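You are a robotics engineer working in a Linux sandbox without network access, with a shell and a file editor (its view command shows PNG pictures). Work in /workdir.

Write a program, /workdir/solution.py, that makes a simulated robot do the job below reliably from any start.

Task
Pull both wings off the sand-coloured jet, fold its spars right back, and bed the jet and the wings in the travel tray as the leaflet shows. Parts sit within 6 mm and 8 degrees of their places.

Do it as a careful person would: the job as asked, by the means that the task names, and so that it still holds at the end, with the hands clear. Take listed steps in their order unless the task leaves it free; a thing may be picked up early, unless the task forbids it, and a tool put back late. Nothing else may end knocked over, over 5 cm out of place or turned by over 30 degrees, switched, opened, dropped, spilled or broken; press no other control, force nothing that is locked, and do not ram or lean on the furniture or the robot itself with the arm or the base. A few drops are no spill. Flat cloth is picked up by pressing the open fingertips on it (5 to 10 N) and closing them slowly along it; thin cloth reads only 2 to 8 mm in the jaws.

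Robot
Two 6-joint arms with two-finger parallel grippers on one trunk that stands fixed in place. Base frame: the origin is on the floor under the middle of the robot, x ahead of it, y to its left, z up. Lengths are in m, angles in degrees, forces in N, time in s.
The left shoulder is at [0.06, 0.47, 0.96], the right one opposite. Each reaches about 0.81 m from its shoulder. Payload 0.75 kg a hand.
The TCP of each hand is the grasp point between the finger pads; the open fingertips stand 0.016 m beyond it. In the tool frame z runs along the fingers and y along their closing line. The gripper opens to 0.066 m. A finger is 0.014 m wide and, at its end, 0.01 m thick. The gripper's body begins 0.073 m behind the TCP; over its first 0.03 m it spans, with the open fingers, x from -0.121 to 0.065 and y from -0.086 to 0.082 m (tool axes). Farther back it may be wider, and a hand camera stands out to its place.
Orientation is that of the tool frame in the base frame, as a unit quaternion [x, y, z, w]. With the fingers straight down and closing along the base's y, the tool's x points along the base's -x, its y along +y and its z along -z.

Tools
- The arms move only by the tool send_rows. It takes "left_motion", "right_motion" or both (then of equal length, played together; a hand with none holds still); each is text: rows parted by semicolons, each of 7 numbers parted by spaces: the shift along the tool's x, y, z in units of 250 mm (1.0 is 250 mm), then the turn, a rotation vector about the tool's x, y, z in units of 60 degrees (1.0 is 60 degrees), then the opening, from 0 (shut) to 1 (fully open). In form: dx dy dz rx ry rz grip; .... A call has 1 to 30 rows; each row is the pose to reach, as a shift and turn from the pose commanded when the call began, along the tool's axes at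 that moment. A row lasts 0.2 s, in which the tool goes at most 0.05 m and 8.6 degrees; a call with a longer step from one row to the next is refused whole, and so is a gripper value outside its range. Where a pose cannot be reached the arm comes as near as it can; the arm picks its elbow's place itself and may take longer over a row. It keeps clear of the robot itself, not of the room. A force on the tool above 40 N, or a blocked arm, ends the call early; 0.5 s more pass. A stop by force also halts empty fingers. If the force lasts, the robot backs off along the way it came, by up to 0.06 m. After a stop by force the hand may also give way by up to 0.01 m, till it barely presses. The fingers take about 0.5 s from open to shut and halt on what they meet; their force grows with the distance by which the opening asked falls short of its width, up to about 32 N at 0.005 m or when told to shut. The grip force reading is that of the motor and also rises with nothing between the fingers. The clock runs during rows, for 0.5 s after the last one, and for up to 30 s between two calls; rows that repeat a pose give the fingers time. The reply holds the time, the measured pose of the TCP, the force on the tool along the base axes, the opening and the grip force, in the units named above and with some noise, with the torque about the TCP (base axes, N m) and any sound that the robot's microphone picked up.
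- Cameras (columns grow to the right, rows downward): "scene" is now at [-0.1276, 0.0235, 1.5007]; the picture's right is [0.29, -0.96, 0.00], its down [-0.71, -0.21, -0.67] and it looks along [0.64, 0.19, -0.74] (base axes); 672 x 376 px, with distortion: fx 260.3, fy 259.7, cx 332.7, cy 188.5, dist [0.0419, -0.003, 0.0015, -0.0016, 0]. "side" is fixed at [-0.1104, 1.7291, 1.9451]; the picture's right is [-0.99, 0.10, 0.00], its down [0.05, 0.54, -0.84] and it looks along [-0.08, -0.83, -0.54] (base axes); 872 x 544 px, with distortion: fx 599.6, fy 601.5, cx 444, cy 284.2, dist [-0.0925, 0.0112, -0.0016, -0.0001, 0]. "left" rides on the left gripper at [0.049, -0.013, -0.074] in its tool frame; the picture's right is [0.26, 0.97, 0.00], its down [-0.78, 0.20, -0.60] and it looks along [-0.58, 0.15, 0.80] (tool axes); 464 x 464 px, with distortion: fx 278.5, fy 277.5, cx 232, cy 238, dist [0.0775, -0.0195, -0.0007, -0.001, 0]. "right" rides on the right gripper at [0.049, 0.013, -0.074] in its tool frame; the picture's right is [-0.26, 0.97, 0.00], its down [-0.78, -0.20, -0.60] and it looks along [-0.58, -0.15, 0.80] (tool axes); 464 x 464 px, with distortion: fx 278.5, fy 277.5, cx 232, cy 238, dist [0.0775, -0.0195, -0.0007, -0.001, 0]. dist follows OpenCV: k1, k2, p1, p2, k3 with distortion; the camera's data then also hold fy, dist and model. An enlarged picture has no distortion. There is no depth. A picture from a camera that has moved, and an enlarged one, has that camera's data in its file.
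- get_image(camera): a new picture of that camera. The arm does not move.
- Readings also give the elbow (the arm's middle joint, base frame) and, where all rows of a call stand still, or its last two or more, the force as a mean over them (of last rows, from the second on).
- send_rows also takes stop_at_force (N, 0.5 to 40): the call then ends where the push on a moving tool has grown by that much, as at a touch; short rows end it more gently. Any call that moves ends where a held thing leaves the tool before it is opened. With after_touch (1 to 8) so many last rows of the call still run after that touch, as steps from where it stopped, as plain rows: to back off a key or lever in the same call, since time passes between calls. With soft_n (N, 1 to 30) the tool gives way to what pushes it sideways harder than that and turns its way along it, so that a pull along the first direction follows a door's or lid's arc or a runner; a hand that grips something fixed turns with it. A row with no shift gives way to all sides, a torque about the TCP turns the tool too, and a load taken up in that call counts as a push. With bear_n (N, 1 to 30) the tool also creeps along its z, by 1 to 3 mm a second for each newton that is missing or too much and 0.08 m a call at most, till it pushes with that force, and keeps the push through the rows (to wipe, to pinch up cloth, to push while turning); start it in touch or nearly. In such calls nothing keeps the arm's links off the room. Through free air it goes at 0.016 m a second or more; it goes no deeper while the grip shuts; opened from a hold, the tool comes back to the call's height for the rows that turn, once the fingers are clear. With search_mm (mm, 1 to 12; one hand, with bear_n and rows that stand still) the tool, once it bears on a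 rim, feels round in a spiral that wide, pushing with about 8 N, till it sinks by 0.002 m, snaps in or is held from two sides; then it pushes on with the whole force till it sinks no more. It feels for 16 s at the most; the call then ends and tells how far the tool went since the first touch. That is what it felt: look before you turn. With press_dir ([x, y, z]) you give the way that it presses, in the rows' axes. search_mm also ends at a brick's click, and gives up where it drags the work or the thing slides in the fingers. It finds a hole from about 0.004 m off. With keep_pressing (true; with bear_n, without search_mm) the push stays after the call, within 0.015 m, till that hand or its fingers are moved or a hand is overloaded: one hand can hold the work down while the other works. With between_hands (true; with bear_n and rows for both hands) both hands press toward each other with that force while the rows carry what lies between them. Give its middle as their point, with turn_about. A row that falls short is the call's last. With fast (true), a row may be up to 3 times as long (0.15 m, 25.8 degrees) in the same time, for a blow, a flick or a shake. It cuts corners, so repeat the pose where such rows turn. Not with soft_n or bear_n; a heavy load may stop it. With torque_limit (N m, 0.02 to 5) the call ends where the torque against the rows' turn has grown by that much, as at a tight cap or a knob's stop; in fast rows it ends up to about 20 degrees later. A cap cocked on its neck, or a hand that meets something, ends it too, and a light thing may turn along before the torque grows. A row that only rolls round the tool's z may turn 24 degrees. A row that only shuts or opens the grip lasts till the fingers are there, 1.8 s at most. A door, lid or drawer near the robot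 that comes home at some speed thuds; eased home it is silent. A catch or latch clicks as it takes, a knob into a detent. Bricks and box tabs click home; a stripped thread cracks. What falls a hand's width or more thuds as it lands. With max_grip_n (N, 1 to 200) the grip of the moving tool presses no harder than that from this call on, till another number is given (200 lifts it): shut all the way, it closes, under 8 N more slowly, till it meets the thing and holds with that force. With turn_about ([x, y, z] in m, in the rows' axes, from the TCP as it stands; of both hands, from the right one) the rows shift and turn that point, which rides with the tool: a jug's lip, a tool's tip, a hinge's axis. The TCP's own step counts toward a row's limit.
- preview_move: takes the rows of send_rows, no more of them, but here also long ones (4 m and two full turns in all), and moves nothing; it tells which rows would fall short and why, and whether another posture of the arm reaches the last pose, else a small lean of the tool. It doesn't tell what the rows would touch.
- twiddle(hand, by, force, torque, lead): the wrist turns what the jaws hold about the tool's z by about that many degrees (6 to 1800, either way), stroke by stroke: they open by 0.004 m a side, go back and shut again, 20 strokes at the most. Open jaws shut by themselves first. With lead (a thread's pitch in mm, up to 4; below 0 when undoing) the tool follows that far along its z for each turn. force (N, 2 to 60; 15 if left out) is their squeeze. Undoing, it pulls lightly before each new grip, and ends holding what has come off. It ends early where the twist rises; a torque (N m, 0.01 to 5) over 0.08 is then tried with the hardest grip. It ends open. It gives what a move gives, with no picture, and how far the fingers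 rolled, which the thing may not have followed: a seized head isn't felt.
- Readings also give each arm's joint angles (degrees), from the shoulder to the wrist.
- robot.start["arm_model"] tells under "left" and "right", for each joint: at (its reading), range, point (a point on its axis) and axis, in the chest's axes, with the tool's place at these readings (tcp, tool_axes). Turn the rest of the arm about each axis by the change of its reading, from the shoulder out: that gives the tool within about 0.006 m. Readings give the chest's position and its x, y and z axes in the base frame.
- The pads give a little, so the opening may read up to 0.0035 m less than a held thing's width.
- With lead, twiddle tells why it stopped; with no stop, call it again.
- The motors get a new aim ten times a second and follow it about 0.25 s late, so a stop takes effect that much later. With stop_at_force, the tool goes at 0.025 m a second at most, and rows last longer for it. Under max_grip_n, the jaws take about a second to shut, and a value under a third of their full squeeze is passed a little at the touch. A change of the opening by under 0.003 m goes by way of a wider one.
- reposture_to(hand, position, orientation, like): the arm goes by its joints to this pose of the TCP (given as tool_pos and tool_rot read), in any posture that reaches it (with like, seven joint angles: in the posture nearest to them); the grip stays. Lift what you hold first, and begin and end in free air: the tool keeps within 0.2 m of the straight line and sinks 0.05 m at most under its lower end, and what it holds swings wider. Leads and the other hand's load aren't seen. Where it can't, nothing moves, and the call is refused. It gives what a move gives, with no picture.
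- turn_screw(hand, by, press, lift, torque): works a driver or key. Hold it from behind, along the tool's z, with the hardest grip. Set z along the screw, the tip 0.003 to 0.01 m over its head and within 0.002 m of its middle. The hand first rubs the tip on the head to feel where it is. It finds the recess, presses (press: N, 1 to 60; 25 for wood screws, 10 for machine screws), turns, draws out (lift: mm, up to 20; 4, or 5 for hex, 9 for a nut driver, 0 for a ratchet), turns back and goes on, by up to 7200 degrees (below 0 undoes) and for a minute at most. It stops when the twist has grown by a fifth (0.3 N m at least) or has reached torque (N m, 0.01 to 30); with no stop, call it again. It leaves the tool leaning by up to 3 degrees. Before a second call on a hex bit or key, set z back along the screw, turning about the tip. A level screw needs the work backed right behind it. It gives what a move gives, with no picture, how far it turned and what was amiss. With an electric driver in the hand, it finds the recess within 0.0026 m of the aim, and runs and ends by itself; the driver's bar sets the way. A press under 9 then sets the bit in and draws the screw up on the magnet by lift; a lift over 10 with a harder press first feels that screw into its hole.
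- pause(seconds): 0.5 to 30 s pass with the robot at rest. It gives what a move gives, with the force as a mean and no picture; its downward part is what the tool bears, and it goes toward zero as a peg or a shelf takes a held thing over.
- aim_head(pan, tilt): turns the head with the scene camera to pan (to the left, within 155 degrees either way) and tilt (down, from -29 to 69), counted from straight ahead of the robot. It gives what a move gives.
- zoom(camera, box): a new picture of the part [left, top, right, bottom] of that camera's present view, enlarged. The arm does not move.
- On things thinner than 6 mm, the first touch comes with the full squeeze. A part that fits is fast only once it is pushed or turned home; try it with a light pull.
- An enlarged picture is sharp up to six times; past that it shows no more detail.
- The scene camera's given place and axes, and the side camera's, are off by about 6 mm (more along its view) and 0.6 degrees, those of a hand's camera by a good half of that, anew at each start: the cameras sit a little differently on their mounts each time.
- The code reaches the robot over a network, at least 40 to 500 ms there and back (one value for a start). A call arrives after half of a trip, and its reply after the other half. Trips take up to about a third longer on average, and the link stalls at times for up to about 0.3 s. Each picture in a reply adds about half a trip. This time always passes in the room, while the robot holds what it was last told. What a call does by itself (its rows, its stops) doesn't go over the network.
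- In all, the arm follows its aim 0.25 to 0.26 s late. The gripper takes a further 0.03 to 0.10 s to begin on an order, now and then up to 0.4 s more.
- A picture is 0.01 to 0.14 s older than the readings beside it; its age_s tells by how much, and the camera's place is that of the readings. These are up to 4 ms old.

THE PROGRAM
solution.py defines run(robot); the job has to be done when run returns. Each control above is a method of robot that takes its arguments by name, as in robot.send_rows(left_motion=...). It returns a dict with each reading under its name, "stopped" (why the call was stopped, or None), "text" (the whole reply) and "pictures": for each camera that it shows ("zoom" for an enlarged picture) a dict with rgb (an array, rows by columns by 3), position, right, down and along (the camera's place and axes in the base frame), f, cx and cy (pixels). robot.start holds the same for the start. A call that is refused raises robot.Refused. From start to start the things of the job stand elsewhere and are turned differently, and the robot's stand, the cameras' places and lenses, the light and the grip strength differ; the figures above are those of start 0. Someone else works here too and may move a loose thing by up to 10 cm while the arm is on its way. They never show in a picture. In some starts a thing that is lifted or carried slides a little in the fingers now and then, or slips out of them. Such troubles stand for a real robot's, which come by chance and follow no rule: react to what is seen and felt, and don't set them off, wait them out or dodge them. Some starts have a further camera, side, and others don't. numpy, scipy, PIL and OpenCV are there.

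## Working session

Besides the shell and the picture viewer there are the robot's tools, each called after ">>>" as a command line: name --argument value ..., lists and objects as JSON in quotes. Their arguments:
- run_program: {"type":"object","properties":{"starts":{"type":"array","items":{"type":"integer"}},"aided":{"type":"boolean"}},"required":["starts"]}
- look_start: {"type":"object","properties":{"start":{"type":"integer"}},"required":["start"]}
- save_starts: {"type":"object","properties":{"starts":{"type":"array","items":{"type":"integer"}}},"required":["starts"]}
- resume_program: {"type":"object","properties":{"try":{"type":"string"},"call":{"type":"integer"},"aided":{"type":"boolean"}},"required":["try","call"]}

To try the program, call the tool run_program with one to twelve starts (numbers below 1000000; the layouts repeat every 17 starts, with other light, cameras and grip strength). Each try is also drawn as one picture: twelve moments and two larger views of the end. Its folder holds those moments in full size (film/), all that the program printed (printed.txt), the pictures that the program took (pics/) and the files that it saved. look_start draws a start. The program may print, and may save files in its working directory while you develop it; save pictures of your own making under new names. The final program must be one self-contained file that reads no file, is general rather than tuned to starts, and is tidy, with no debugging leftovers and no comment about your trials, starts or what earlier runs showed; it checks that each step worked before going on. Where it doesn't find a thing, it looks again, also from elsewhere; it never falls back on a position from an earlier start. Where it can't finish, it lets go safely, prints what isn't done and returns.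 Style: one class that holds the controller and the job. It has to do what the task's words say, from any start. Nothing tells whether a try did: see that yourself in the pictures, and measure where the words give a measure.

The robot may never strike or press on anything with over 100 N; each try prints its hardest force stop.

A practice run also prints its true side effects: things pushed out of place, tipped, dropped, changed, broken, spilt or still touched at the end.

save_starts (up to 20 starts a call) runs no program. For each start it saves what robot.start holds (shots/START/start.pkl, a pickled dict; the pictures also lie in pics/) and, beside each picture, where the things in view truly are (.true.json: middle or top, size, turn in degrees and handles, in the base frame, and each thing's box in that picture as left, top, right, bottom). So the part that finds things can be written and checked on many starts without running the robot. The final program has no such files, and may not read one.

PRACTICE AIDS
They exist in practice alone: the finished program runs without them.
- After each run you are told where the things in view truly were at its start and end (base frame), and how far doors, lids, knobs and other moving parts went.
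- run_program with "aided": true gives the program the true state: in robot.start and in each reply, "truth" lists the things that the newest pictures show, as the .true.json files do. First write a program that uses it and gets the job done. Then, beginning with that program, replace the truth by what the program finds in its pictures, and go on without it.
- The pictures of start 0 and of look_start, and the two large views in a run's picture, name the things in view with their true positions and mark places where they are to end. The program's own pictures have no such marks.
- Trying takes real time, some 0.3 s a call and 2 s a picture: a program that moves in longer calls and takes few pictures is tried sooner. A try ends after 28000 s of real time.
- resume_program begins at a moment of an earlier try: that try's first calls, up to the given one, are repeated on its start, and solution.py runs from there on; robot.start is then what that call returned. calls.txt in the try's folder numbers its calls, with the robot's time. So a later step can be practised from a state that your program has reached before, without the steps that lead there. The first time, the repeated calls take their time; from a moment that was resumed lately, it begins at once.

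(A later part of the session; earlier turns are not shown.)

```bash
cd /workdir && cat src/20_vision.py
```

```text
# ---------------------------------------------------------------- pictures

def read_view(picture):
    """A picture with its lens and its camera's reported pose."""
    left, _, right = np.linalg.svd(np.array([picture[key] for key in ("right", "down", "along")]).T)
    return Record(rgb=picture["rgb"].astype(np.float32), screens=[],
                  size=np.array(picture["rgb"].shape[1::-1]),
                  pose=frame(left @ right, 1000 * np.array(picture["position"])),
                  focus=np.array([picture["f"], picture.get("fy", picture["f"])]),
                  middle=np.array([picture["cx"], picture["cy"]]),
                  bend=np.array(picture.get("dist", [0.0] * 5), float))


def colour_gains(view):
    """The gains that give the mat its own colour, or None where too little of it shows."""
    points = plan_points((0, 210), (160, 210), 0, 8).reshape(-1, 3)
    colours = sample(cv2.blur(view.rgb, (3, 3)), project(view, points[shown(view, points)]))
    colours = colours[colours.min(1) > 45]
    if len(colours) < 300:
        return None
    blueness = colours[:, 2] / colours[:, 0]
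    return MAT_COLOUR / np.median(colours[blueness > np.percentile(blueness, 95) - 0.2], axis=0)


def develop(view, gains):
    """Work out the channels in which edges are looked for."""
    rgb = view.rgb * np.float32(gains)
    red, green, blue = cv2.split(rgb)
    soft = cv2.GaussianBlur(green, (0, 0), 1.0)
    floor = cv2.morphologyEx(soft, cv2.MORPH_OPEN, np.ones((9, 9)))
    view.blueness = cv2.GaussianBlur((blue - red) / (red + green + blue + 30), (0, 0), 1.5)
    view.mat = cv2.erode(cv2.morphologyEx(view.blueness, cv2.MORPH_CLOSE, np.ones((5, 5))),
                         np.ones((5, 5))) > 0.045
    view.line = np.minimum(1.5 * (soft - floor) / (floor + 15), 0.8) * view.mat
    view.light, view.dark = green / 150, -np.log(rgb.mean(2) + 8) / 2
    view.warm = ((red + green) / 2 - blue) / 70


def project(view, points):
    local = place(inverse(view.pose), points)
    x, y = np.moveaxis(local[..., :2] / np.maximum(local[..., 2:], 1.0), -1, 0)
    k1, k2, p1, p2, _ = view.bend
    r2 = np.minimum(x * x + y * y, 2.2)
    grow = 1 + k1 * r2 + k2 * r2 * r2
    return np.stack([x * grow + 2 * p1 * x * y + p2 * (r2 + 2 * x * x),
                     y * grow + 2 * p2 * x * y + p1 * (r2 + 2 * y * y)], -1) * view.focus + view.middle


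def rays(view, pixels):
    flat = (np.reshape(pixels, (-1, 1, 2)) - view.middle) / view.focus
    flat = cv2.undistortPoints(flat, np.eye(3), view.bend)[:, 0]
    return unit(np.c_[flat, np.ones(len(flat))] @ view.pose[:3, :3].T)


def sample(image, pixels):
    flat = pixels.reshape(-1, 2).astype(np.float32)
    padded = np.pad(flat, ((0, 1000 - len(flat) % 1000), (0, 0))).reshape(-1, 1000, 2)
    values = cv2.remap(image, padded, None, cv2.INTER_LINEAR)
    return values.reshape(-1, *image.shape[2:])[:len(flat)].reshape(pixels.shape[:-1] + image.shape[2:])


def plan_points(middle, half, height, cell):
    """A square raster of points at one height; its columns run along x and its rows along y."""
    xs, ys = (np.arange(-reach, reach + 1e-6, cell) + centre for centre, reach in zip(middle, half))
    return np.stack([*np.meshgrid(xs, ys), np.full((len(ys), len(xs)), float(height))], -1)


def shown(view, points, screens=(), margin=1.5):
    """Which points are in the picture and behind none of the screens, given as (pose, solids)."""
    pixels = project(view, points)
    seen = ((pixels > 3) & (pixels < view.size - 4)).all(1)
    seen &= (points - view.pose[:3, 3]) @ view.pose[:3, 2] > 20
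    for pose, solids in [*view.screens, *screens]:
        into = inverse(pose)
        seen[seen] = ~hidden(solids, place(into, points[seen]), place(into, view.pose[:3, 3]), margin)
    return seen


def visible(view, groups, pose, screens=(), margin=1.5):
    """The samples of a model at this pose that the view shows, in the model's frame."""
    result = []
    for group, there in zip(groups, moved(pose, groups)):
        keep = ((view.pose[:3, 3] - there.points) * there.facing).sum(1) >= 0
        keep[keep] = shown(view, there.points[keep], screens, margin)
        if keep.any():
            result.append(Record(channel=group.channel, **{
                key: vars(group)[key][keep] for key in ("points", "tangents", "inward", "facing")}))
    return result


def match(view, group, reach):
    """Look across each edge sample, up to reach (mm), for its edge in the picture. Gives the
    planes through the camera in which the edges lie, their strengths and the mm in a pixel."""
    pixels = project(view, group.points)
    along = unit(project(view, group.points + group.tangents) - pixels)
    across = along[:, ::-1] * (-1, 1)
    sideways = ((project(view, group.points + group.inward) - pixels) * across).sum(1)
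    across *= np.where(sideways < 0, -1, 1)[:, None]
    grain = (group.points - view.pose[:3, 3]) @ view.pose[:3, 2] / view.focus[0]
    limit = np.maximum(reach / grain, 2.0)
    if group.channel == "line":
        limit = np.minimum(limit, 9 * np.abs(sideways))
    steps = np.arange(-np.ceil(limit.max()) - 2, np.ceil(limit.max()) + 2.1, 0.5)
    line = pixels[:, None] + across[:, None] * steps[:, None]
    profile = sum(sample(vars(view)[group.channel], line + along[:, None] * k) for k in (-1.5, 0, 1.5))
    if group.channel == "line":
        answer = gaussian_filter1d(profile, 1, axis=1) * (np.abs(sideways) > 0.4)[:, None]
    else:
        answer = gaussian_filter1d(profile, 2, axis=1, order=1) * 3
    peaks = (answer >= np.roll(answer, 1, 1)) & (answer > np.roll(answer, -1, 1))
    nearness = 1 - 0.5 * (steps / limit[:, None]) ** 2
    worth = np.minimum(answer, 0.6 + 0.2 * answer) * peaks * nearness * (nearness > 0.5)
    best = np.clip(worth.argmax(1), 1, len(steps) - 2)
    before, peak, after = (answer[np.arange(len(best)), best + k] for k in (-1, 0, 1))
    offset = steps[best] + np.clip(0.25 * (after - before) / (2 * peak - before - after + 1e-9), -1, 1)
    found = pixels + across * offset[:, None]
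    planes = unit(np.cross(rays(view, found), rays(view, found + along)))
    return planes, np.clip((peak - 0.1) / 0.2, 0, 1) * (worth.max(1) > 0), grain


def align(pose, sightings, prior, spread, reaches):
    """Fit a model's pose to its visible edges in some views, given as (view, samples) pairs.
    Gives the pose, what the pictures tell of it (an information matrix) and each sample's fit."""
    belief = np.linalg.inv(spread)
    told, support = np.zeros((6, 6)), np.zeros(0)
    for reach in reaches:
        found = [(own.points, np.broadcast_to(view.pose[:3, 3], own.points.shape),
                  *match(view, there, reach))
                 for view, groups in sightings for own, there in zip(groups, moved(pose, groups))]
        if not found:
            break
        points, eyes, planes, strength, grain = (np.concatenate(column) for column in zip(*found))
        noise = np.hypot(0.5, 0.6 * grain)
        for _ in range(4):
            there = place(pose, points)
            miss = ((there - eyes) * planes).sum(1)
            slopes = np.c_[planes, np.radians(np.cross(there - pose[:3, 3], planes))]
            weight = strength / (1 + (miss / np.maximum(reach / 3, noise)) ** 2) ** 2
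            weight = weight / noise ** 2 * min(0.5, 40 / (strength.sum() + 1))
            told = (slopes * weight[:, None]).T @ slopes
            pull = slopes.T @ (weight * miss) + belief @ gap(prior, pose)
            pose = nudge(pose, -np.linalg.solve(told + belief, pull))
        support = strength * np.exp(-0.5 * (miss / (1.5 * noise)) ** 2)
    return Record(pose=pose, told=told, support=support,
                  score=support.mean() if len(support) else 0.0)


def grid_turn(view):
    """The turn of a camera (a rotation vector) that makes the lines on the mat square."""
    ends = cv2.createLineSegmentDetector().detect(view.rgb[..., 1].astype(np.uint8))[0]
    ends = np.zeros((0, 2, 2)) if ends is None else ends.reshape(-1, 2, 2).astype(float)
    length = np.linalg.norm(ends[:, 0] - ends[:, 1], axis=1)
    keep = (length > 12) & (sample(view.blueness, ends.mean(1)) > 0.03) if len(ends) else []
    if np.sum(keep) < 15:
        return None
    planes = unit(np.cross(rays(view, ends[keep, 0]), rays(view, ends[keep, 1])))
    length = length[keep]
    trials = Rotation.from_rotvec(list(product(np.arange(-10, 10.1), repeat=3)), degrees=True)
    miss = np.abs(trials.as_matrix()[:, :2] @ planes.T).min(1)
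    best = trials[int((np.exp(-0.5 * (miss / 0.015) ** 2) @ length).argmax())]
    for _ in range(8):
        turned = best.apply(planes)
        axes = np.eye(3)[np.abs(turned[:, :2]).argmin(1)]
        miss, slopes = (turned * axes).sum(1), np.cross(turned, axes)
        weighted = slopes.T * length * np.exp(-0.5 * (miss / 0.01) ** 2)
        best = Rotation.from_rotvec(-np.linalg.solve(weighted @ slopes + 0.1 * np.eye(3),
                                                     weighted @ miss)) * best
    return best.as_rotvec(degrees=True)


def grid_shifts(view, spread, screens):
    """The likeliest shifts of a camera, of the given spread, that put the grid's lines in place."""
    points = np.vstack([group.points for group in visible(view, GRID[:1], np.eye(4), screens)] or [UP])
    points = points[::len(points) // 300 + 1]
    limits = np.clip(np.ceil(2 * np.sqrt(np.diag(spread))) * 2, 4, 36)
    trials = np.array(list(product(*(np.arange(-limit, limit + 1, 2) for limit in limits))))
    trials = trials[(trials @ np.linalg.inv(spread + 4 * np.eye(3)) * trials).sum(1) < 16]
    lines = cv2.GaussianBlur(view.line, (0, 0), 1.0)
    fit = np.concatenate([sample(lines, project(view, points - part[:, None])).mean(1)
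                          for part in np.array_split(trials, len(trials) // 1000 + 1)])
    peaks = []
    while len(peaks) < 12 and fit.max() > 0:
        peaks.append(trials[fit.argmax()])
        fit[np.linalg.norm(trials - peaks[-1], axis=1) < 11] = 0
    return peaks or [np.zeros(3)]


def paint(shapes, half, cell, ground=0.0):
    """A plan of some outlines, each given with its value, about the origin."""
    plan = np.full((2 * int(half[1] / cell) + 1, 2 * int(half[0] / cell) + 1), ground, np.float32)
    for outline, value in shapes:
        corners = np.array(outline, float)[:, :2] / cell + np.array(plan.shape[::-1]) // 2
        cv2.fillPoly(plan, [np.round(corners * 16).astype(np.int32)], value, shift=4)
    return plan


def find_board(view):
    """The board's rough pose in a wide view whose camera is given in the robot's base frame."""
    middle, half, cell = np.array([520, 0]), np.array([420, 720]), 6
    shapes = [(rectangle((-168, 168), (-428, 428), 0), -0.35),
              (rectangle((-143, 103), (-420, -10), 0), 0.5),
              (rectangle((-133, 93), (-410, -20), 0), -0.1)]
    best = (-1.0, None)
    for height in range(640, 861, 10):
        plan = sample(np.clip(view.warm, -0.4, 0.4), project(view, plan_points(middle, half, height, cell)))
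        for angle in range(-12, 13, 3):
            pattern = paint([(place(turn("z", angle), outline), value) for outline, value in shapes],
                            MAT + 30, cell, 0.3)
            _, score, _, corner = cv2.minMaxLoc(cv2.matchTemplate(plan, pattern, cv2.TM_CCOEFF_NORMED))
            spot = middle - half + cell * (np.array(corner) + np.array(pattern.shape[::-1]) // 2)
            best = max(best, (score, shift(*spot, height) @ turn("z", angle)), key=lambda pair: pair[0])
    return best
```

```bash
cd /workdir && cat src/40_robot.py src/50_look.py
```

```text
class Trouble(Exception):
    """A step did not work out."""


class JetPacker:
    """Controls both arms and does the job."""

    def __init__(self, robot):
        self.robot = robot
        self.reply = robot.start
        self.base = np.eye(4)
        self.head = np.eye(4)
        self.gains = {}
        self.wide = None
        self.tray = None
        self.jet = None
        self.wings = {}
        self.left, self.right = self.new_arm("left", 1), self.new_arm("right", -1)

    # ------------------------------------------------------------ where the arms are

    def new_arm(self, name, side):
        arm = Record(name=name, side=side, shoulder=shift(60, side * 470, 960), errors=np.zeros(21),
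                     doubt=np.diag(ARM_SPREAD ** 2.0), looked_from=None, load=None,
                     sense=np.ones(6), trim=np.zeros(6), goal=None,
                     opening=FULL_OPENING)
        arm.aim = self.reading(arm)
        arm.mount = inverse(arm.aim) @ read_view(self.reply["pictures"][name]).pose
        arm.camera = arm.mount
        return arm

    def reading(self, arm):
        return frame(Rotation.from_quat(self.reply[arm.name + "_tool_rot"]).as_matrix(),
                     1000 * np.array(self.reply[arm.name + "_tool_pos"]))

    def width(self, arm):
        return 1000 * self.reply[arm.name + "_width"]

    def force(self, arm):
        return np.array(self.reply[arm.name + "_ft_force"])

    def joints(self, arm):
        return backward(inverse(arm.shoulder) @ self.reading(arm))

    def true_pose(self, arm, joints, errors=None):
        errors = arm.errors if errors is None else errors
        return (nudge(self.base @ arm.shoulder, errors[:6])
                @ forward(joints + errors[6:12] + errors[15:]) @ shift(*errors[12:15]))

    def tool(self, arm):
        return self.true_pose(arm, self.joints(arm))

    def joints_for(self, arm, pose):
        """The joint readings at which the tool truly has this pose."""
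        foot = nudge(self.base @ arm.shoulder, arm.errors[:6])
        return (backward(inverse(foot) @ pose @ shift(*-arm.errors[12:15]))
                - arm.errors[6:12] - arm.errors[15:])

    def reaches(self, arm, pose):
        joints = self.joints_for(arm, pose)
        return bool((joints > JOINT_LOW).all() and (joints < JOINT_HIGH).all())

    def learn(self, arm, slopes, step, noise):
        """A Kalman update of the arm's errors."""
        gain = arm.doubt @ slopes.T @ np.linalg.inv(slopes @ arm.doubt @ slopes.T + noise)
        arm.errors = arm.errors + gain @ step
        arm.doubt = arm.doubt - gain @ slopes @ arm.doubt
        arm.doubt = (arm.doubt + arm.doubt.T) / 2

    # ------------------------------------------------------------ moving

    def play(self, arm, aims, **options):
        """Send the arm through commanded poses. Tells whether it got to the end."""
        steps = []
        for last, aim in zip([arm.aim] + aims, aims):
            count = int(max(apart(last, aim) / (49, 8.4))) + 1
            steps += [nudge(last, gap(last, aim) * (k + 1) / count) for k in range(count)]
        for first in range(0, len(steps), 30):
            rows = []
            for aim in steps[first:first + 30]:
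                step = gap(np.eye(4), inverse(arm.aim) @ aim) / np.repeat([250, 60], 3)
                rows.append(" ".join(f"{value:.5f}" for value in (*step, arm.opening / FULL_OPENING)))
            self.reply = self.robot.send_rows(**{arm.name + "_motion": "; ".join(rows)}, **options)
            arm.aim = aim
            if self.reply["stopped"]:
                arm.aim, arm.goal, arm.trim = self.reading(arm), self.tool(arm), np.zeros(6)
                return False
        return True

    def move(self, arm, *poses, pace=25.0, rest=0, **options):
        """Go along straight lines through poses; pace is the longest row. Each joint's command
        leads by what its friction holds it back."""
        aims, last, before = [], arm.goal, self.joints(arm)
        for goal in poses:
            count = int(max(apart(last, goal) / (pace, min(6.0, 0.3 * pace + 1)))) + 1
            for part in np.arange(1, count + 1) / count:
                joints = self.joints_for(arm, nudge(last, part * gap(last, goal)))
                turning = np.abs(joints - before) > (0.1 if aims else 0.5)
                arm.sense = np.where(turning, np.sign(joints - before), arm.sense)
                before = np.where(turning | bool(not aims), joints, before)
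                stretch = np.hypot(*(forward(joints) @ shift(z=-100))[:2, 3])
                lead = np.where(arm.sense > 0, LEAD_ONWARD, LEAD_BACK * [1, stretch / 500, 1, 1, 1, 1])
                aims.append(arm.shoulder @ forward(joints + lead + arm.trim))
            last = goal
        arm.goal = last
        return self.play(arm, aims + aims[-1:] * rest, **options)

    def settle(self, arm, pose, within=1.2, tries=6):
        """Go to a pose and trim the command until the tool is there. Gives the distance left."""
        going = self.move(arm, pose, pace=10, rest=1)
        for _ in range(tries):
            distance, angle = apart(self.tool(arm), pose)
            if distance < within and angle < within or not going:
                break
            miss = self.joints_for(arm, pose) - self.joints(arm)
            reverses = (miss * arm.sense < 0) & (np.abs(miss) > 0.5)
            arm.trim = np.clip(arm.trim + 0.8 * miss * ~reverses, -3, 3)
            going = self.move(arm, pose, rest=1)
        return apart(self.tool(arm), pose)[0]

    def set_jaws(self, arm, opening, **options):
        arm.opening = float(np.clip(opening, 0, FULL_OPENING))
        self.play(arm, [arm.aim] * 2, **options)
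        return self.width(arm)

    def route(self, arm, start, goal):
        """Tool poses between two poses, with the joints turning evenly and the tool not sagging."""
        first, last = self.joints_for(arm, start), self.joints_for(arm, goal)
        count = int(max(np.abs(last - first).max() / 5.5, apart(start, goal)[0] / 35)) + 1
        poses = []
        for part in np.arange(1, count + 1) / count:
            pose = self.true_pose(arm, first + part * (last - first))
            pose[2, 3] = max(pose[2, 3], start[2, 3] + part * (goal[2, 3] - start[2, 3]))
            poses.append(pose)
        return poses

    def travel(self, arm, goal, height=150.0, pace=45.0):
        """Go up to a safe height, across and down again."""
        ends = []
        for pose in (self.tool(arm), goal):
            raised = shift(z=max(0.0, height - pose[2, 3])) @ pose
            ends.append(self.true_pose(arm, np.clip(self.joints_for(arm, raised), JOINT_LOW, JOINT_HIGH)))
        arm.trim, arm.goal = np.zeros(6), self.tool(arm)
        if not self.move(arm, ends[0], *self.route(arm, *ends), goal, pace=pace, rest=1):
            raise Trouble(f"the {arm.name} arm was stopped: {self.reply['stopped']}")

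    def park(self, arm):
        """Take the arm out of the other arm's and the scene camera's way."""
        self.travel(arm, self.base @ shift(260, arm.side * 580, 1040) @ DOWN, height=200)

    def begin(self, arm):
        """Raise the arm and park it by an absolute move, after which its command is known."""
        self.play(arm, [shift(z=max(0.0, 1040 - arm.aim[2, 3])) @ arm.aim])
        arm.aim = shift(260, arm.side * 580, 1040) @ DOWN
        self.reply = self.robot.reposture_to(
            hand=arm.name, position=list(arm.aim[:3, 3] / 1000),
            orientation=list(Rotation.from_matrix(arm.aim[:3, :3]).as_quat()))

    # ------------------------------------------------------------ looking

    def shoot(self, camera, box=None):
        if box is None:
            return read_view(self.robot.get_image(camera=camera)["pictures"][camera])
        return read_view(self.robot.zoom(camera=camera, box=[float(v) for v in box])["pictures"]["zoom"])

    def balance(self, camera, view):
        gains = self.gains.get(camera)
        gains = colour_gains(view) if gains is None else gains
        self.gains[camera] = gains
        develop(view, np.ones(3) if gains is None else gains)

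    def screens(self, *without):
        """The things on the board, as (pose, solids) pairs."""
        things = [thing for thing in (self.tray, self.jet, *self.wings.values())
                  if thing is not None and not any(thing is other for other in without)]
        return [(thing.pose, thing.solids) for thing in things]

    def register(self, view, pivot, spread, landmarks, reaches=(5, 3, 2)):
        """Fit a view to the grid and some things. The fit's step corrects the view's camera."""
        groups = visible(view, GRID, np.eye(4), self.screens())
        for thing in filter(None, landmarks):
            groups += moved(thing.pose, visible(view, thing.edges, thing.pose, self.screens(), 0))
        fit = align(shift(*pivot), [(view, moved(shift(*-pivot), groups))], shift(*pivot), spread, reaches)
        fit.step = gap(shift(*pivot), shift(*pivot) @ inverse(fit.pose) @ shift(*pivot))
        return fit

    def rough_shift(self, view, spread):
        """The camera's shift, where it may be lost by a square of the grid or more."""
        def worth(step):
            trial = Record(**{**vars(view), "pose": shift(*step) @ view.pose})
            trial.screens = [(shift(*step) @ pose, solids) for pose, solids in view.screens]
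            fit = self.register(trial, trial.pose[:3, 3], np.diag([2, 2, 2, 0.2, 0.2, 0.2]) ** 2,
                                (self.tray, self.jet), (3, 2))
            return (fit.support - 0.3).sum()
        return max(grid_shifts(view, spread, self.screens()), key=worth)

    def find_workplace(self):
        """Find the board and the tray with the scene camera, and register that camera."""
        for pan, tilt in ((0, 48), (0, 40), (15, 50), (-15, 50)):
            self.reply = self.robot.aim_head(pan=pan, tilt=tilt)
            self.wide = self.shoot("scene")
            develop(self.wide, np.ones(3))
            score, board = find_board(self.wide)
            if score < 0.25:
                continue
            self.base = self.head = inverse(board)
            self.tray = Record(pose=shift(-20, -215), solids=TRAY_SOLIDS, edges=TRAY_EDGES)
            view = self.scene_view(rectangle((-168, 168), (-200, 428), 0))
            eye = view.pose[:3, 3]
            spread = np.eye(3) * 6 ** 2 + np.outer(unit(eye), unit(eye)) * 25 ** 2
            spin = grid_turn(view)
            if spin is None:
                continue
            view.pose = nudge(np.eye(4), np.r_[0, 0, 0, spin]) @ view.pose
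            view.pose[:3, 3] += self.rough_shift(view, spread)
            fit = self.register(view, np.zeros(3), np.diag([9.0, 9, 9, 1, 1, 1]), [self.tray])
            self.head = nudge(np.eye(4), fit.step) @ view.pose @ inverse(view.reported)
            if fit.score > 0.25:
                eye = self.wide.pose[:3, 3]
                level = turn("z", heading(self.head))
                self.base = shift(*place(self.head, eye) - place(level, eye)) @ level
                return fit
        raise Trouble("the board with the tray is not to be seen")

    def scene_view(self, points):
        """An enlarged picture from the scene camera that takes in these points."""
        pixels = project(self.wide, place(inverse(self.head), points))
        size = self.wide.size
        half = size / 2 * np.clip((np.ptp(pixels, axis=0) / size).max() * 1.05, 1 / 6, 1)
        middle = np.clip((pixels.min(0) + pixels.max(0)) / 2, half, size - half)
        view = self.shoot("scene", np.r_[middle - half, middle + half])
        view.reported, view.pose = view.pose, self.head @ view.pose
        self.balance("scene", view)
        for arm in (self.left, self.right):
            view.screens.append((self.tool(arm), hand_solids(self.width(arm))))
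        return view

    def find_fingers(self, arm):
        """Measure where the hand's camera sits, from the outline of the open fingers."""
        view = self.shoot(arm.name)
        develop(view, np.ones(3))
        view.pose = np.eye(4)
        outline = moved(inverse(arm.mount), finger_edges(self.width(arm)))
        spread = np.diag([3.0, 3, 3, 0.3, 0.3, 0.3]) ** 2
        fits = [align(shift(x, y), [(view, outline)], np.eye(4), spread, (2.5, 1.5, 0.8))
                for x, y in product((-6, -3, 0, 3, 6), repeat=2)]
        best = max(fits, key=lambda fit: fit.score)
        if best.score > 0.6:
            arm.camera = arm.mount @ inverse(best.pose)
        return best

    def hand_view(self, arm):
        """A picture from a hand's camera, registered to the board. It also calibrates the arm."""
        view = self.shoot(arm.name)
        joints = backward(inverse(arm.shoulder) @ view.pose @ inverse(arm.mount))
        if arm.looked_from is not None:
            stays = np.r_[np.ones(15), np.exp(-np.abs(joints - arm.looked_from).sum() / 60 - 0.05)
                          * np.ones(6)]
            arm.errors = arm.errors * stays
            arm.doubt = arm.doubt * np.outer(stays, stays) + np.diag((1 - stays ** 2) * ARM_SPREAD ** 2)
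        arm.looked_from = joints

        def refresh():
            view.tool = self.true_pose(arm, joints)
            view.pose = view.tool @ arm.camera
            view.screens = [(view.tool, hand_solids(self.width(arm))[:2])]
            slopes = np.array([gap(view.tool, self.true_pose(arm, joints, arm.errors + 0.01 * change))
                               for change in np.eye(21)]).T / 0.01
            return slopes, slopes @ arm.doubt @ slopes.T

        slopes, spread = refresh()
        self.balance(arm.name, view)
        before = arm.errors, arm.doubt
        if np.trace(spread[3:, 3:]) > 1.5 ** 2:
            spin = grid_turn(view)
            if spin is not None:
                self.learn(arm, slopes[3:], spin, 0.04 * np.eye(3))
                slopes, spread = refresh()
        if np.trace(spread[:3, :3]) > 5 ** 2:
            self.learn(arm, slopes[:3], self.rough_shift(view, spread[:3, :3]), 4 * np.eye(3))
            slopes, spread = refresh()
        view.fit = self.register(view, view.tool[:3, 3], spread, [self.tray])
        view.sure = view.fit.score > 0.3 and view.fit.support.sum() > 25
        if view.sure:
            noise = np.linalg.inv(view.fit.told + 1e-4 * np.eye(6))
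            self.learn(arm, slopes, (spread + noise) @ np.linalg.solve(spread, view.fit.step), noise)
        else:
            arm.errors, arm.doubt = before
        refresh()
        return view
```

```bash
cd /workdir && cat dev/expbase.py dev/lib.py dev/e5.py dev/e3.py dev/showlog.py dev/truth.py; cat start0/pics/000_scene.true.json 2>/dev/null | head -80; ls shots/0 shots/0/pics
```

```text
# ======== development only
import pickle
np.set_printoptions(precision=1, suppress=True, linewidth=200)
class Spy:
    def __init__(s, robot): s._r=robot; s.start=robot.start; s.Refused=robot.Refused; s.truth={}; s.note(robot.start); s.n=0
    def note(s, r):
        t=r.get('truth')
        if t: s.truth.update({x['name']:x for x in (t if isinstance(t,list) else t['things'])})
    def __getattr__(s, k):
        def f(**kw):
            r=getattr(s._r,k)(**kw); s.note(r); s.n+=1
            if r.get('stopped'): print('   STOPPED',k,r['stopped'])
            if 'sound' in r.get('text',''): print('   SOUND',[l for l in r['text'].split('\n') if 'sound' in l])
            return r
        return f
class Exp(JetPacker):
    def __init__(s, robot):
        s.log=[]; s.moves=[]; super().__init__(Spy(robot))
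    def B(s): return np.array(s.robot.truth['travel board']['centre'])*1e3+[0,0,3]
    def tr(s, name):
        t=[v for k,v in s.robot.truth.items() if name in k][0]
        return np.array(t['centre'])*1e3-s.B(), t.get('yaw',0)+90, t.get('tilt',0), t.get('now')
    def tpose(s, name):
        c,yaw,_,_=s.tr(name)
        if name=='jet': c[2]-=50
        return shift(*c)@turn('z',yaw)
    def say(s, tag, arm=None):
        o=f'[{s.robot.n}] {tag}'
        if arm: T=s.tool(arm); o+=f' tool {T[:3,3]} F {s.force(arm)} w {s.width(arm):.1f} gf {s.reply[arm.name+"_gripper_force"]}'
        for k,t in s.robot.truth.items():
            if 'spar' in k: o+=f' | {k[0]}spar {t["now"]}'
            elif 'sand' in k: o+=f' | {k[14]} {np.round(np.array(t["centre"])*1e3-s.B()).astype(int)} {t["yaw"]+90:.0f} t{t["tilt"]}'
        print(o)
    def keep(s, view, tag):
        s.log.append(dict(tag=tag,n=s.robot.n,truth=dict(s.robot.truth),rgb=view.rgb.astype(np.uint8),pose=view.pose,focus=view.focus,middle=view.middle,bend=view.bend,tool=getattr(view,'tool',None),read={k:v for k,v in s.reply.items() if k not in('pictures','text','truth')},tools=[s.tool(s.left),s.tool(s.right)]))
        return view
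    def look(s, arm, tag):
        v=s.keep(s.hand_view(arm),tag); print(f'   look {len(s.log)-1} {tag} {v.fit.score:.2f} n{v.fit.support.sum():.0f}',v.fit.step); return v
    def scene(s, c, r, tag):
        return s.keep(s.scene_view(np.array(c)+[[x*r,y*r,0] for x in(-1,1) for y in(-1,1)]),tag)
    def save(s): pickle.dump(s.log,open('log.pkl','wb')); pickle.dump(s.moves,open('moves.pkl','wb'))
    def play(s, arm, aims, **k):
        a0=arm.aim; r0=s.reading(arm); ok=super().play(arm,aims,**k); J=lambda T: backward(inverse(arm.shoulder)@T)
        s.moves.append(dict(n=s.robot.n,arm=arm.name,aim0=J(a0),aim=J(arm.aim),read0=J(r0),read=s.joints(arm),rows=len(aims),F=s.force(arm),A=arm.aim,R=s.reading(arm))); return ok
def run(robot):
    e=Exp(robot)
    try: experiment(e)
    finally: e.save()
import glob,pickle,sys,time,json
for f in sorted(glob.glob('/workdir/src/[0-8]*.py')): pass
_src=''.join(open(f).read() for f in sorted(glob.glob('/workdir/src/[0-8]*.py')))
open('/tmp/sol.py','w').write(_src); exec(compile(_src,'/tmp/sol.py','exec'))
np.set_printoptions(precision=2, suppress=True, linewidth=200)
from showlog import grid
def things(t): return {x['name']:x for x in (t if isinstance(t,list) else t['things'])}
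def overlay(view,items,S=1,gamma=0.8):
    im=(255*(np.clip(view.rgb,0,255)/255)**gamma).astype(np.uint8)
    if S!=1: im=cv2.resize(im,None,fx=S,fy=S,interpolation=cv2.INTER_CUBIC)
    for groups,pose,col in items:
        for g in groups:
            for u in project(view,place(pose,g.points)): cv2.circle(im,tuple(np.round(((u+.5)*S-.5)*16).astype(int)),14,col,-1,cv2.LINE_AA,4)
    return im
def make_fake(s,L):
    st=pickle.load(open(f'/workdir/shots/{s}/start.pkl','rb'))
    class R:
        start=st
        def aim_head(self,**k): return L[0]['read']
    class P(JetPacker):
        queue=[]
        def shoot(self,camera,box=None):
            p=L[self.queue.pop(0)]; self.reply=p['read']; return read_view(p)
    return P(R())
def experiment(e):
    e.begin(e.right); e.begin(e.left); e.find_workplace(); L=e.left
    e.find_fingers(L)
    e.jet=Record(pose=e.tpose('jet'),solids=JET_SOLIDS,edges=JET_EDGES)
    e.travel(L,shift(-60,200,230)@turn('z',-20)@DOWN); e.hand_view(L); o=[]
    rng=np.random.default_rng(int(abs(e.robot.start['right_tool_pos'][2]*1e4+e.robot.start['left_tool_pos'][0]*1e5)))
    import builtins,io,contextlib
    with contextlib.redirect_stdout(io.StringIO()), open('res.txt','w') as f:
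      C=[(-15,82,0),(0,70,-90),(0,70,90),(20,68,-90),(35,66,-90),(35,66,90),(48,68,90),(48,80,90),(20,68,90),(0,70,-90),(35,66,90),(48,68,90)]
      for k,(pitch,Y,yaw) in enumerate(sorted(C,key=lambda c:c[2])):
        yaw=yaw or -90; Z=rng.uniform(34,52)
        e.jet.pose=J=e.tpose('jet'); G=J@shift(0,Y,Z)@turn('x',-pitch)@turn('z',yaw)@DOWN
        if not e.reaches(L,G) or not e.reaches(L,G@shift(z=-50)): continue
        L.opening=50; e.travel(L,G@shift(z=-50),height=150 if abs(gap(e.tool(L),G)[5])>60 else 50)
        e.hand_view(L)
        e.settle(L,G,1.5,3); F=e.force(L); e.set_jaws(L,0,max_grip_n=200); a=(inverse(e.tpose('jet'))@e.tool(L)); w=e.width(L)
        e.move(L,shift(z=45)@G,pace=8,rest=8); t=[e.tr('jet')[2]]; gf=[e.reply["left_gripper_force"]]
        for g in(26,20,15,11,8):
            if t[-1]<t[0]+3 and t[-1]<13 and g<gf[0]-2: e.play(L,[L.aim]*7,max_grip_n=g); t.append(e.tr('jet')[2]); gf.append(e.reply["left_gripper_force"])
        print(f'p{pitch} Y{Y} yaw{yaw} at {a[:3,3]} w{w:.1f} gf{[round(g) for g in gf]} tilt {t}',file=f,flush=True)
        e.move(L,G,pace=8,rest=1); e.set_jaws(L,50,max_grip_n=200); e.move(L,G@shift(z=-50))
def approach(e,arm,G,tag,opening=66):
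    arm.opening=opening
    e.travel(arm,shift(z=70)@G); e.look(arm,tag+'70')
    n=e.robot.n; a=e.settle(arm,shift(z=20)@G,1.5); m=e.robot.n
    print('   left %.1f (%d) %.1f (%d)'%(a,m-n,e.settle(arm,G),e.robot.n-m),gap(G,e.tool(arm))); e.say(tag,arm)
def experiment(e):
    e.begin(e.right); e.begin(e.left); e.find_workplace(); L=e.left
    print(e.find_fingers(L).score)
    e.jet=Record(pose=e.tpose('jet'),solids=JET_SOLIDS,edges=JET_EDGES)
    e.travel(L,shift(-60,200,230)@turn('z',-20)@DOWN); e.look(L,'survey')
    P=np.array([-150,200,300.]); d=unit(P-place(e.head,e.wide.pose[:3,3])); z=unit(-UP-d*(d@-UP)); T=frame(np.c_[-d,np.cross(z,-d),z],P)
    for a in(0,90):
        e.travel(L,T@turn('z',a)@shift(z=80)); e.scene(P,130,'hand')
    for pitch in(30,45):
        W=e.tpose('port wing'); G=W@shift(10,-6.5,-2.5+5*np.sin(np.radians(pitch)))@turn('z',11.7)@turn('y',-pitch)@DOWN@shift(z=-16)
        approach(e,L,G,'flat'); e.set_jaws(L,0); e.say('closed',L); e.look(L,'closed'); e.move(L,shift(z=20)@G,pace=5); e.say('lift20',L); e.move(L,shift(z=70)@G); e.say('lifted',L); e.look(L,'lifted'); e.scene(e.tool(L)[:3,3],120,'lifted')
        e.move(L,shift(z=15)@G); e.settle(L,shift(z=1)@G); e.set_jaws(L,56); e.move(L,shift(z=70)@G); e.say('released',L)
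    for Y,Z,yaw,pitch in((77,42,90,25),(77,37,90,0),(90,42,-90,0)):
        e.jet.pose=J=e.tpose('jet'); G=J@shift(0,Y,Z)@turn('x',-pitch)@turn('z',yaw)@DOWN
        approach(e,L,G,f'grip{Y}',52)
        e.set_jaws(L,0); e.say('closed',L)
        e.move(L,shift(z=20)@G,pace=5); e.say('up20',L)
        e.move(L,shift(z=60)@G,shift(z=60)@G@turn('z',40),shift(z=60)@G,pace=25); e.say('up60',L); e.scene(J[:3,3]+[0,0,100],200,'up')
        e.move(L,shift(z=15)@G,pace=10); e.settle(L,G,2); e.say('down',L); e.set_jaws(L,52); e.move(L,shift(z=60)@G); e.say('released',L)
import pickle,sys,cv2,numpy as np
def grid(ims,cols,out,scale=1,labels=None):
    ims=[cv2.resize(i,None,fx=scale,fy=scale,interpolation=cv2.INTER_CUBIC if scale>1 else cv2.INTER_AREA) if scale!=1 else i.copy() for i in ims]
    H=max(i.shape[0] for i in ims); W=max(i.shape[1] for i in ims)
    rows=(len(ims)+cols-1)//cols
    M=np.zeros((rows*H,cols*W,3),np.uint8)
    for k,i in enumerate(ims):
        if labels: cv2.putText(i,str(labels[k]),(4,14),0,0.5,(255,0,0),1)
        M[k//cols*H:k//cols*H+i.shape[0],k%cols*W:k%cols*W+i.shape[1]]=i
    cv2.imwrite(out,M[...,::-1])
if __name__=='__main__':
    L=pickle.load(open(sys.argv[1],'rb'))
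    idx=eval(sys.argv[5])
    grid([L[i]['rgb'] for i in idx],int(sys.argv[3]),sys.argv[2],float(sys.argv[4]),[f"{i} {L[i]['tag']}" for i in idx])
import json
def truth(s):
    seen={}
    for c in ['scene','left','right','side']:
        try: d=json.load(open(f'/workdir/shots/{s}/pics/000_{c}.true.json'))
        except: continue
        for t in d['things']: seen.setdefault(t['name'],t)
    return seen
shots/0:
pics
start.pkl

shots/0/pics:
000_left.json
000_left.png
000_left.true.json
000_right.json
000_right.png
000_right.true.json
000_scene.json
000_scene.png
000_scene.true.json
000_side.json
000_side.png
000_side.true.json
```

View /workdir/start0/pics/000_side.png

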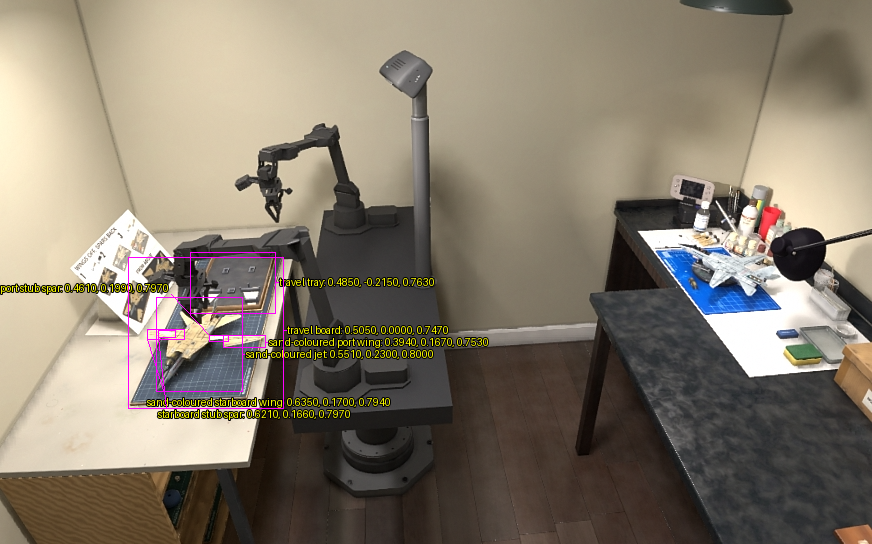

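```bash
cd /workdir && ls -la v runs/003_start16 runs/003_start16/* runs/004_start16/pics | head -120; cat shots/0/pics/000_scene.true.json
```

```text
runs/003_start16:
total 12
drwxr-xr-x  3 agent agent 4096 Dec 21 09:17 .
drwxr-xr-x 37 agent agent 4096 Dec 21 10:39 ..
drwxr-xr-x  2 agent agent 4096 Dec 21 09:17 pics

runs/003_start16/pics:
total 1448
drwxr-xr-x 2 agent agent   4096 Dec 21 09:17 .
drwxr-xr-x 3 agent agent   4096 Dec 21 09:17 ..
-rw-r--r-- 1 agent agent    276 Jan  1  1970 000_left.json
-rw-r--r-- 1 agent agent 290037 Jan  1  1970 000_left.png
-rw-r--r-- 1 agent agent    278 Jan  1  1970 000_right.json
-rw-r--r-- 1 agent agent 271021 Jan  1  1970 000_right.png
-rw-r--r-- 1 agent agent    277 Jan  1  1970 000_scene.json
-rw-r--r-- 1 agent agent 324325 Jan  1  1970 000_scene.png
-rw-r--r-- 1 agent agent    278 Jan  1  1970 000_side.json
-rw-r--r-- 1 agent agent 563965 Jan  1  1970 000_side.png

runs/004_start16/pics:
total 4404
drwxr-xr-x 2 agent agent   4096 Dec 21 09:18 .
drwxr-xr-x 4 agent agent   4096 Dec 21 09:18 ..
-rw-r--r-- 1 agent agent    276 Jan  1  1970 000_left.json
-rw-r--r-- 1 agent agent 290615 Jan  1  1970 000_left.png
-rw-r--r-- 1 agent agent    278 Jan  1  1970 000_right.json
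-rw-r--r-- 1 agent agent 269674 Jan  1  1970 000_right.png
-rw-r--r-- 1 agent agent    277 Jan  1  1970 000_scene.json
-rw-r--r-- 1 agent agent 323817 Jan  1  1970 000_scene.png
-rw-r--r-- 1 agent agent    278 Jan  1  1970 000_side.json
-rw-r--r-- 1 agent agent 580515 Jan  1  1970 000_side.png
-rw-r--r-- 1 agent agent    274 Jan  1  1970 005_scene.json
-rw-r--r-- 1 agent agent 309614 Jan  1  1970 005_scene.png
-rw-r--r-- 1 agent agent    195 Jan  1  1970 006_zoom.json
-rw-r--r-- 1 agent agent 341722 Jan  1  1970 006_zoom.png
-rw-r--r-- 1 agent agent    196 Jan  1  1970 007_zoom.json
-rw-r--r-- 1 agent agent 337361 Jan  1  1970 007_zoom.png
-rw-r--r-- 1 agent agent    195 Jan  1  1970 008_zoom.json
-rw-r--r-- 1 agent agent 352035 Jan  1  1970 008_zoom.png
-rw-r--r-- 1 agent agent    196 Jan  1  1970 009_zoom.json
-rw-r--r-- 1 agent agent 329673 Jan  1  1970 009_zoom.png
-rw-r--r-- 1 agent agent    196 Jan  1  1970 010_zoom.json
-rw-r--r-- 1 agent agent 319998 Jan  1  1970 010_zoom.png
-rw-r--r-- 1 agent agent    197 Jan  1  1970 011_zoom.json
-rw-r--r-- 1 agent agent 318031 Jan  1  1970 011_zoom.png
-rw-r--r-- 1 agent agent    197 Jan  1  1970 012_zoom.json
-rw-r--r-- 1 agent agent 331280 Jan  1  1970 012_zoom.png
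-rw-r--r-- 1 agent agent    198 Jan  1  1970 013_zoom.json
-rw-r--r-- 1 agent agent 322015 Jan  1  1970 013_zoom.png

v:
total 10812
drwxr-xr-x 2 agent agent    4096 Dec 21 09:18 .
drwxr-xr-x 9 agent agent    4096 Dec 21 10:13 ..
-rw-r--r-- 1 agent agent  541124 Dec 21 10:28 a.png
-rw-r--r-- 1 agent agent 4893919 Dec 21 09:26 b.png
-rw-r--r-- 1 agent agent 2992392 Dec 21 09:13 m1.png
-rw-r--r-- 1 agent agent 2626710 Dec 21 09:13 m2.png
{"time_s": 0.0, "things": [{"name": "sand-coloured jet", "centre": [0.551, 0.23, 0.8], "size": [0.38, 0.219, 0.1], "yaw": -102.0, "tilt": 0, "foot_top_z": [0.75, 0.85], "box": [293, 160, 389, 214]}, {"name": "sand-coloured port wing", "centre": [0.394, 0.167, 0.753], "size": [0.065, 0.13, 0.005], "yaw": -97.0, "tilt": 0, "foot_top_z": [0.75, 0.755], "box": [333, 203, 352, 234]}, {"name": "sand-coloured starboard wing", "centre": [0.635, 0.17, 0.794], "size": [0.065, 0.13, 0.005], "yaw": -90.0, "tilt": 3, "foot_top_z": [0.789, 0.8], "box": [348, 155, 365, 176]}, {"name": "port stub spar", "centre": [0.461, 0.199, 0.797], "handles": [[0.437, 0.199, 0.797]], "moves": "turns", "axis": [0.0, 0.0, 1.0], "pivot": [0.487, 0.199, 0.797], "now": 0.0, "shut_open": [48.0, 0.0], "box": [330, 187, 339, 200]}, {"name": "starboard stub spar", "centre": [0.621, 0.166, 0.797], "handles": [[0.643, 0.157, 0.797]], "moves": "turns", "axis": [0.0, 0.0, -1.0], "pivot": [0.597, 0.177, 0.797], "now": 0.0, "shut_open": [48.0, 0.0], "box": [351, 160, 361, 169]}, {"name": "travel tray", "centre": [0.485, -0.215, 0.763], "size": [0.41, 0.246, 0.027], "yaw": -90.0, "tilt": 0, "foot_top_z": [0.75, 0.777], "box": [386, 181, 529, 272]}, {"name": "travel board", "centre": [0.505, 0.0, 0.747], "size": [0.86, 0.34, 0.015], "yaw": -90.0, "tilt": 0, "foot_top_z": [0.74, 0.755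], "box": [262, 153, 531, 284]}]}
```

```bash
cd /workdir && python3 -c "
import cv2,numpy as np
ims=[cv2.imread(f'runs/004_start16/pics/{i:03d}_zoom.png') for i in range(6,14)]
print([i.shape for i in ims])
M=np.vstack([np.hstack(ims[k:k+2]) for k in range(0,8,2)])
cv2.imwrite('v/a.png',M)"
```

```text
[(378, 672, 3), (378, 672, 3), (378, 672, 3), (378, 672, 3), (378, 672, 3), (378, 672, 3), (378, 672, 3), (378, 672, 3)]
```

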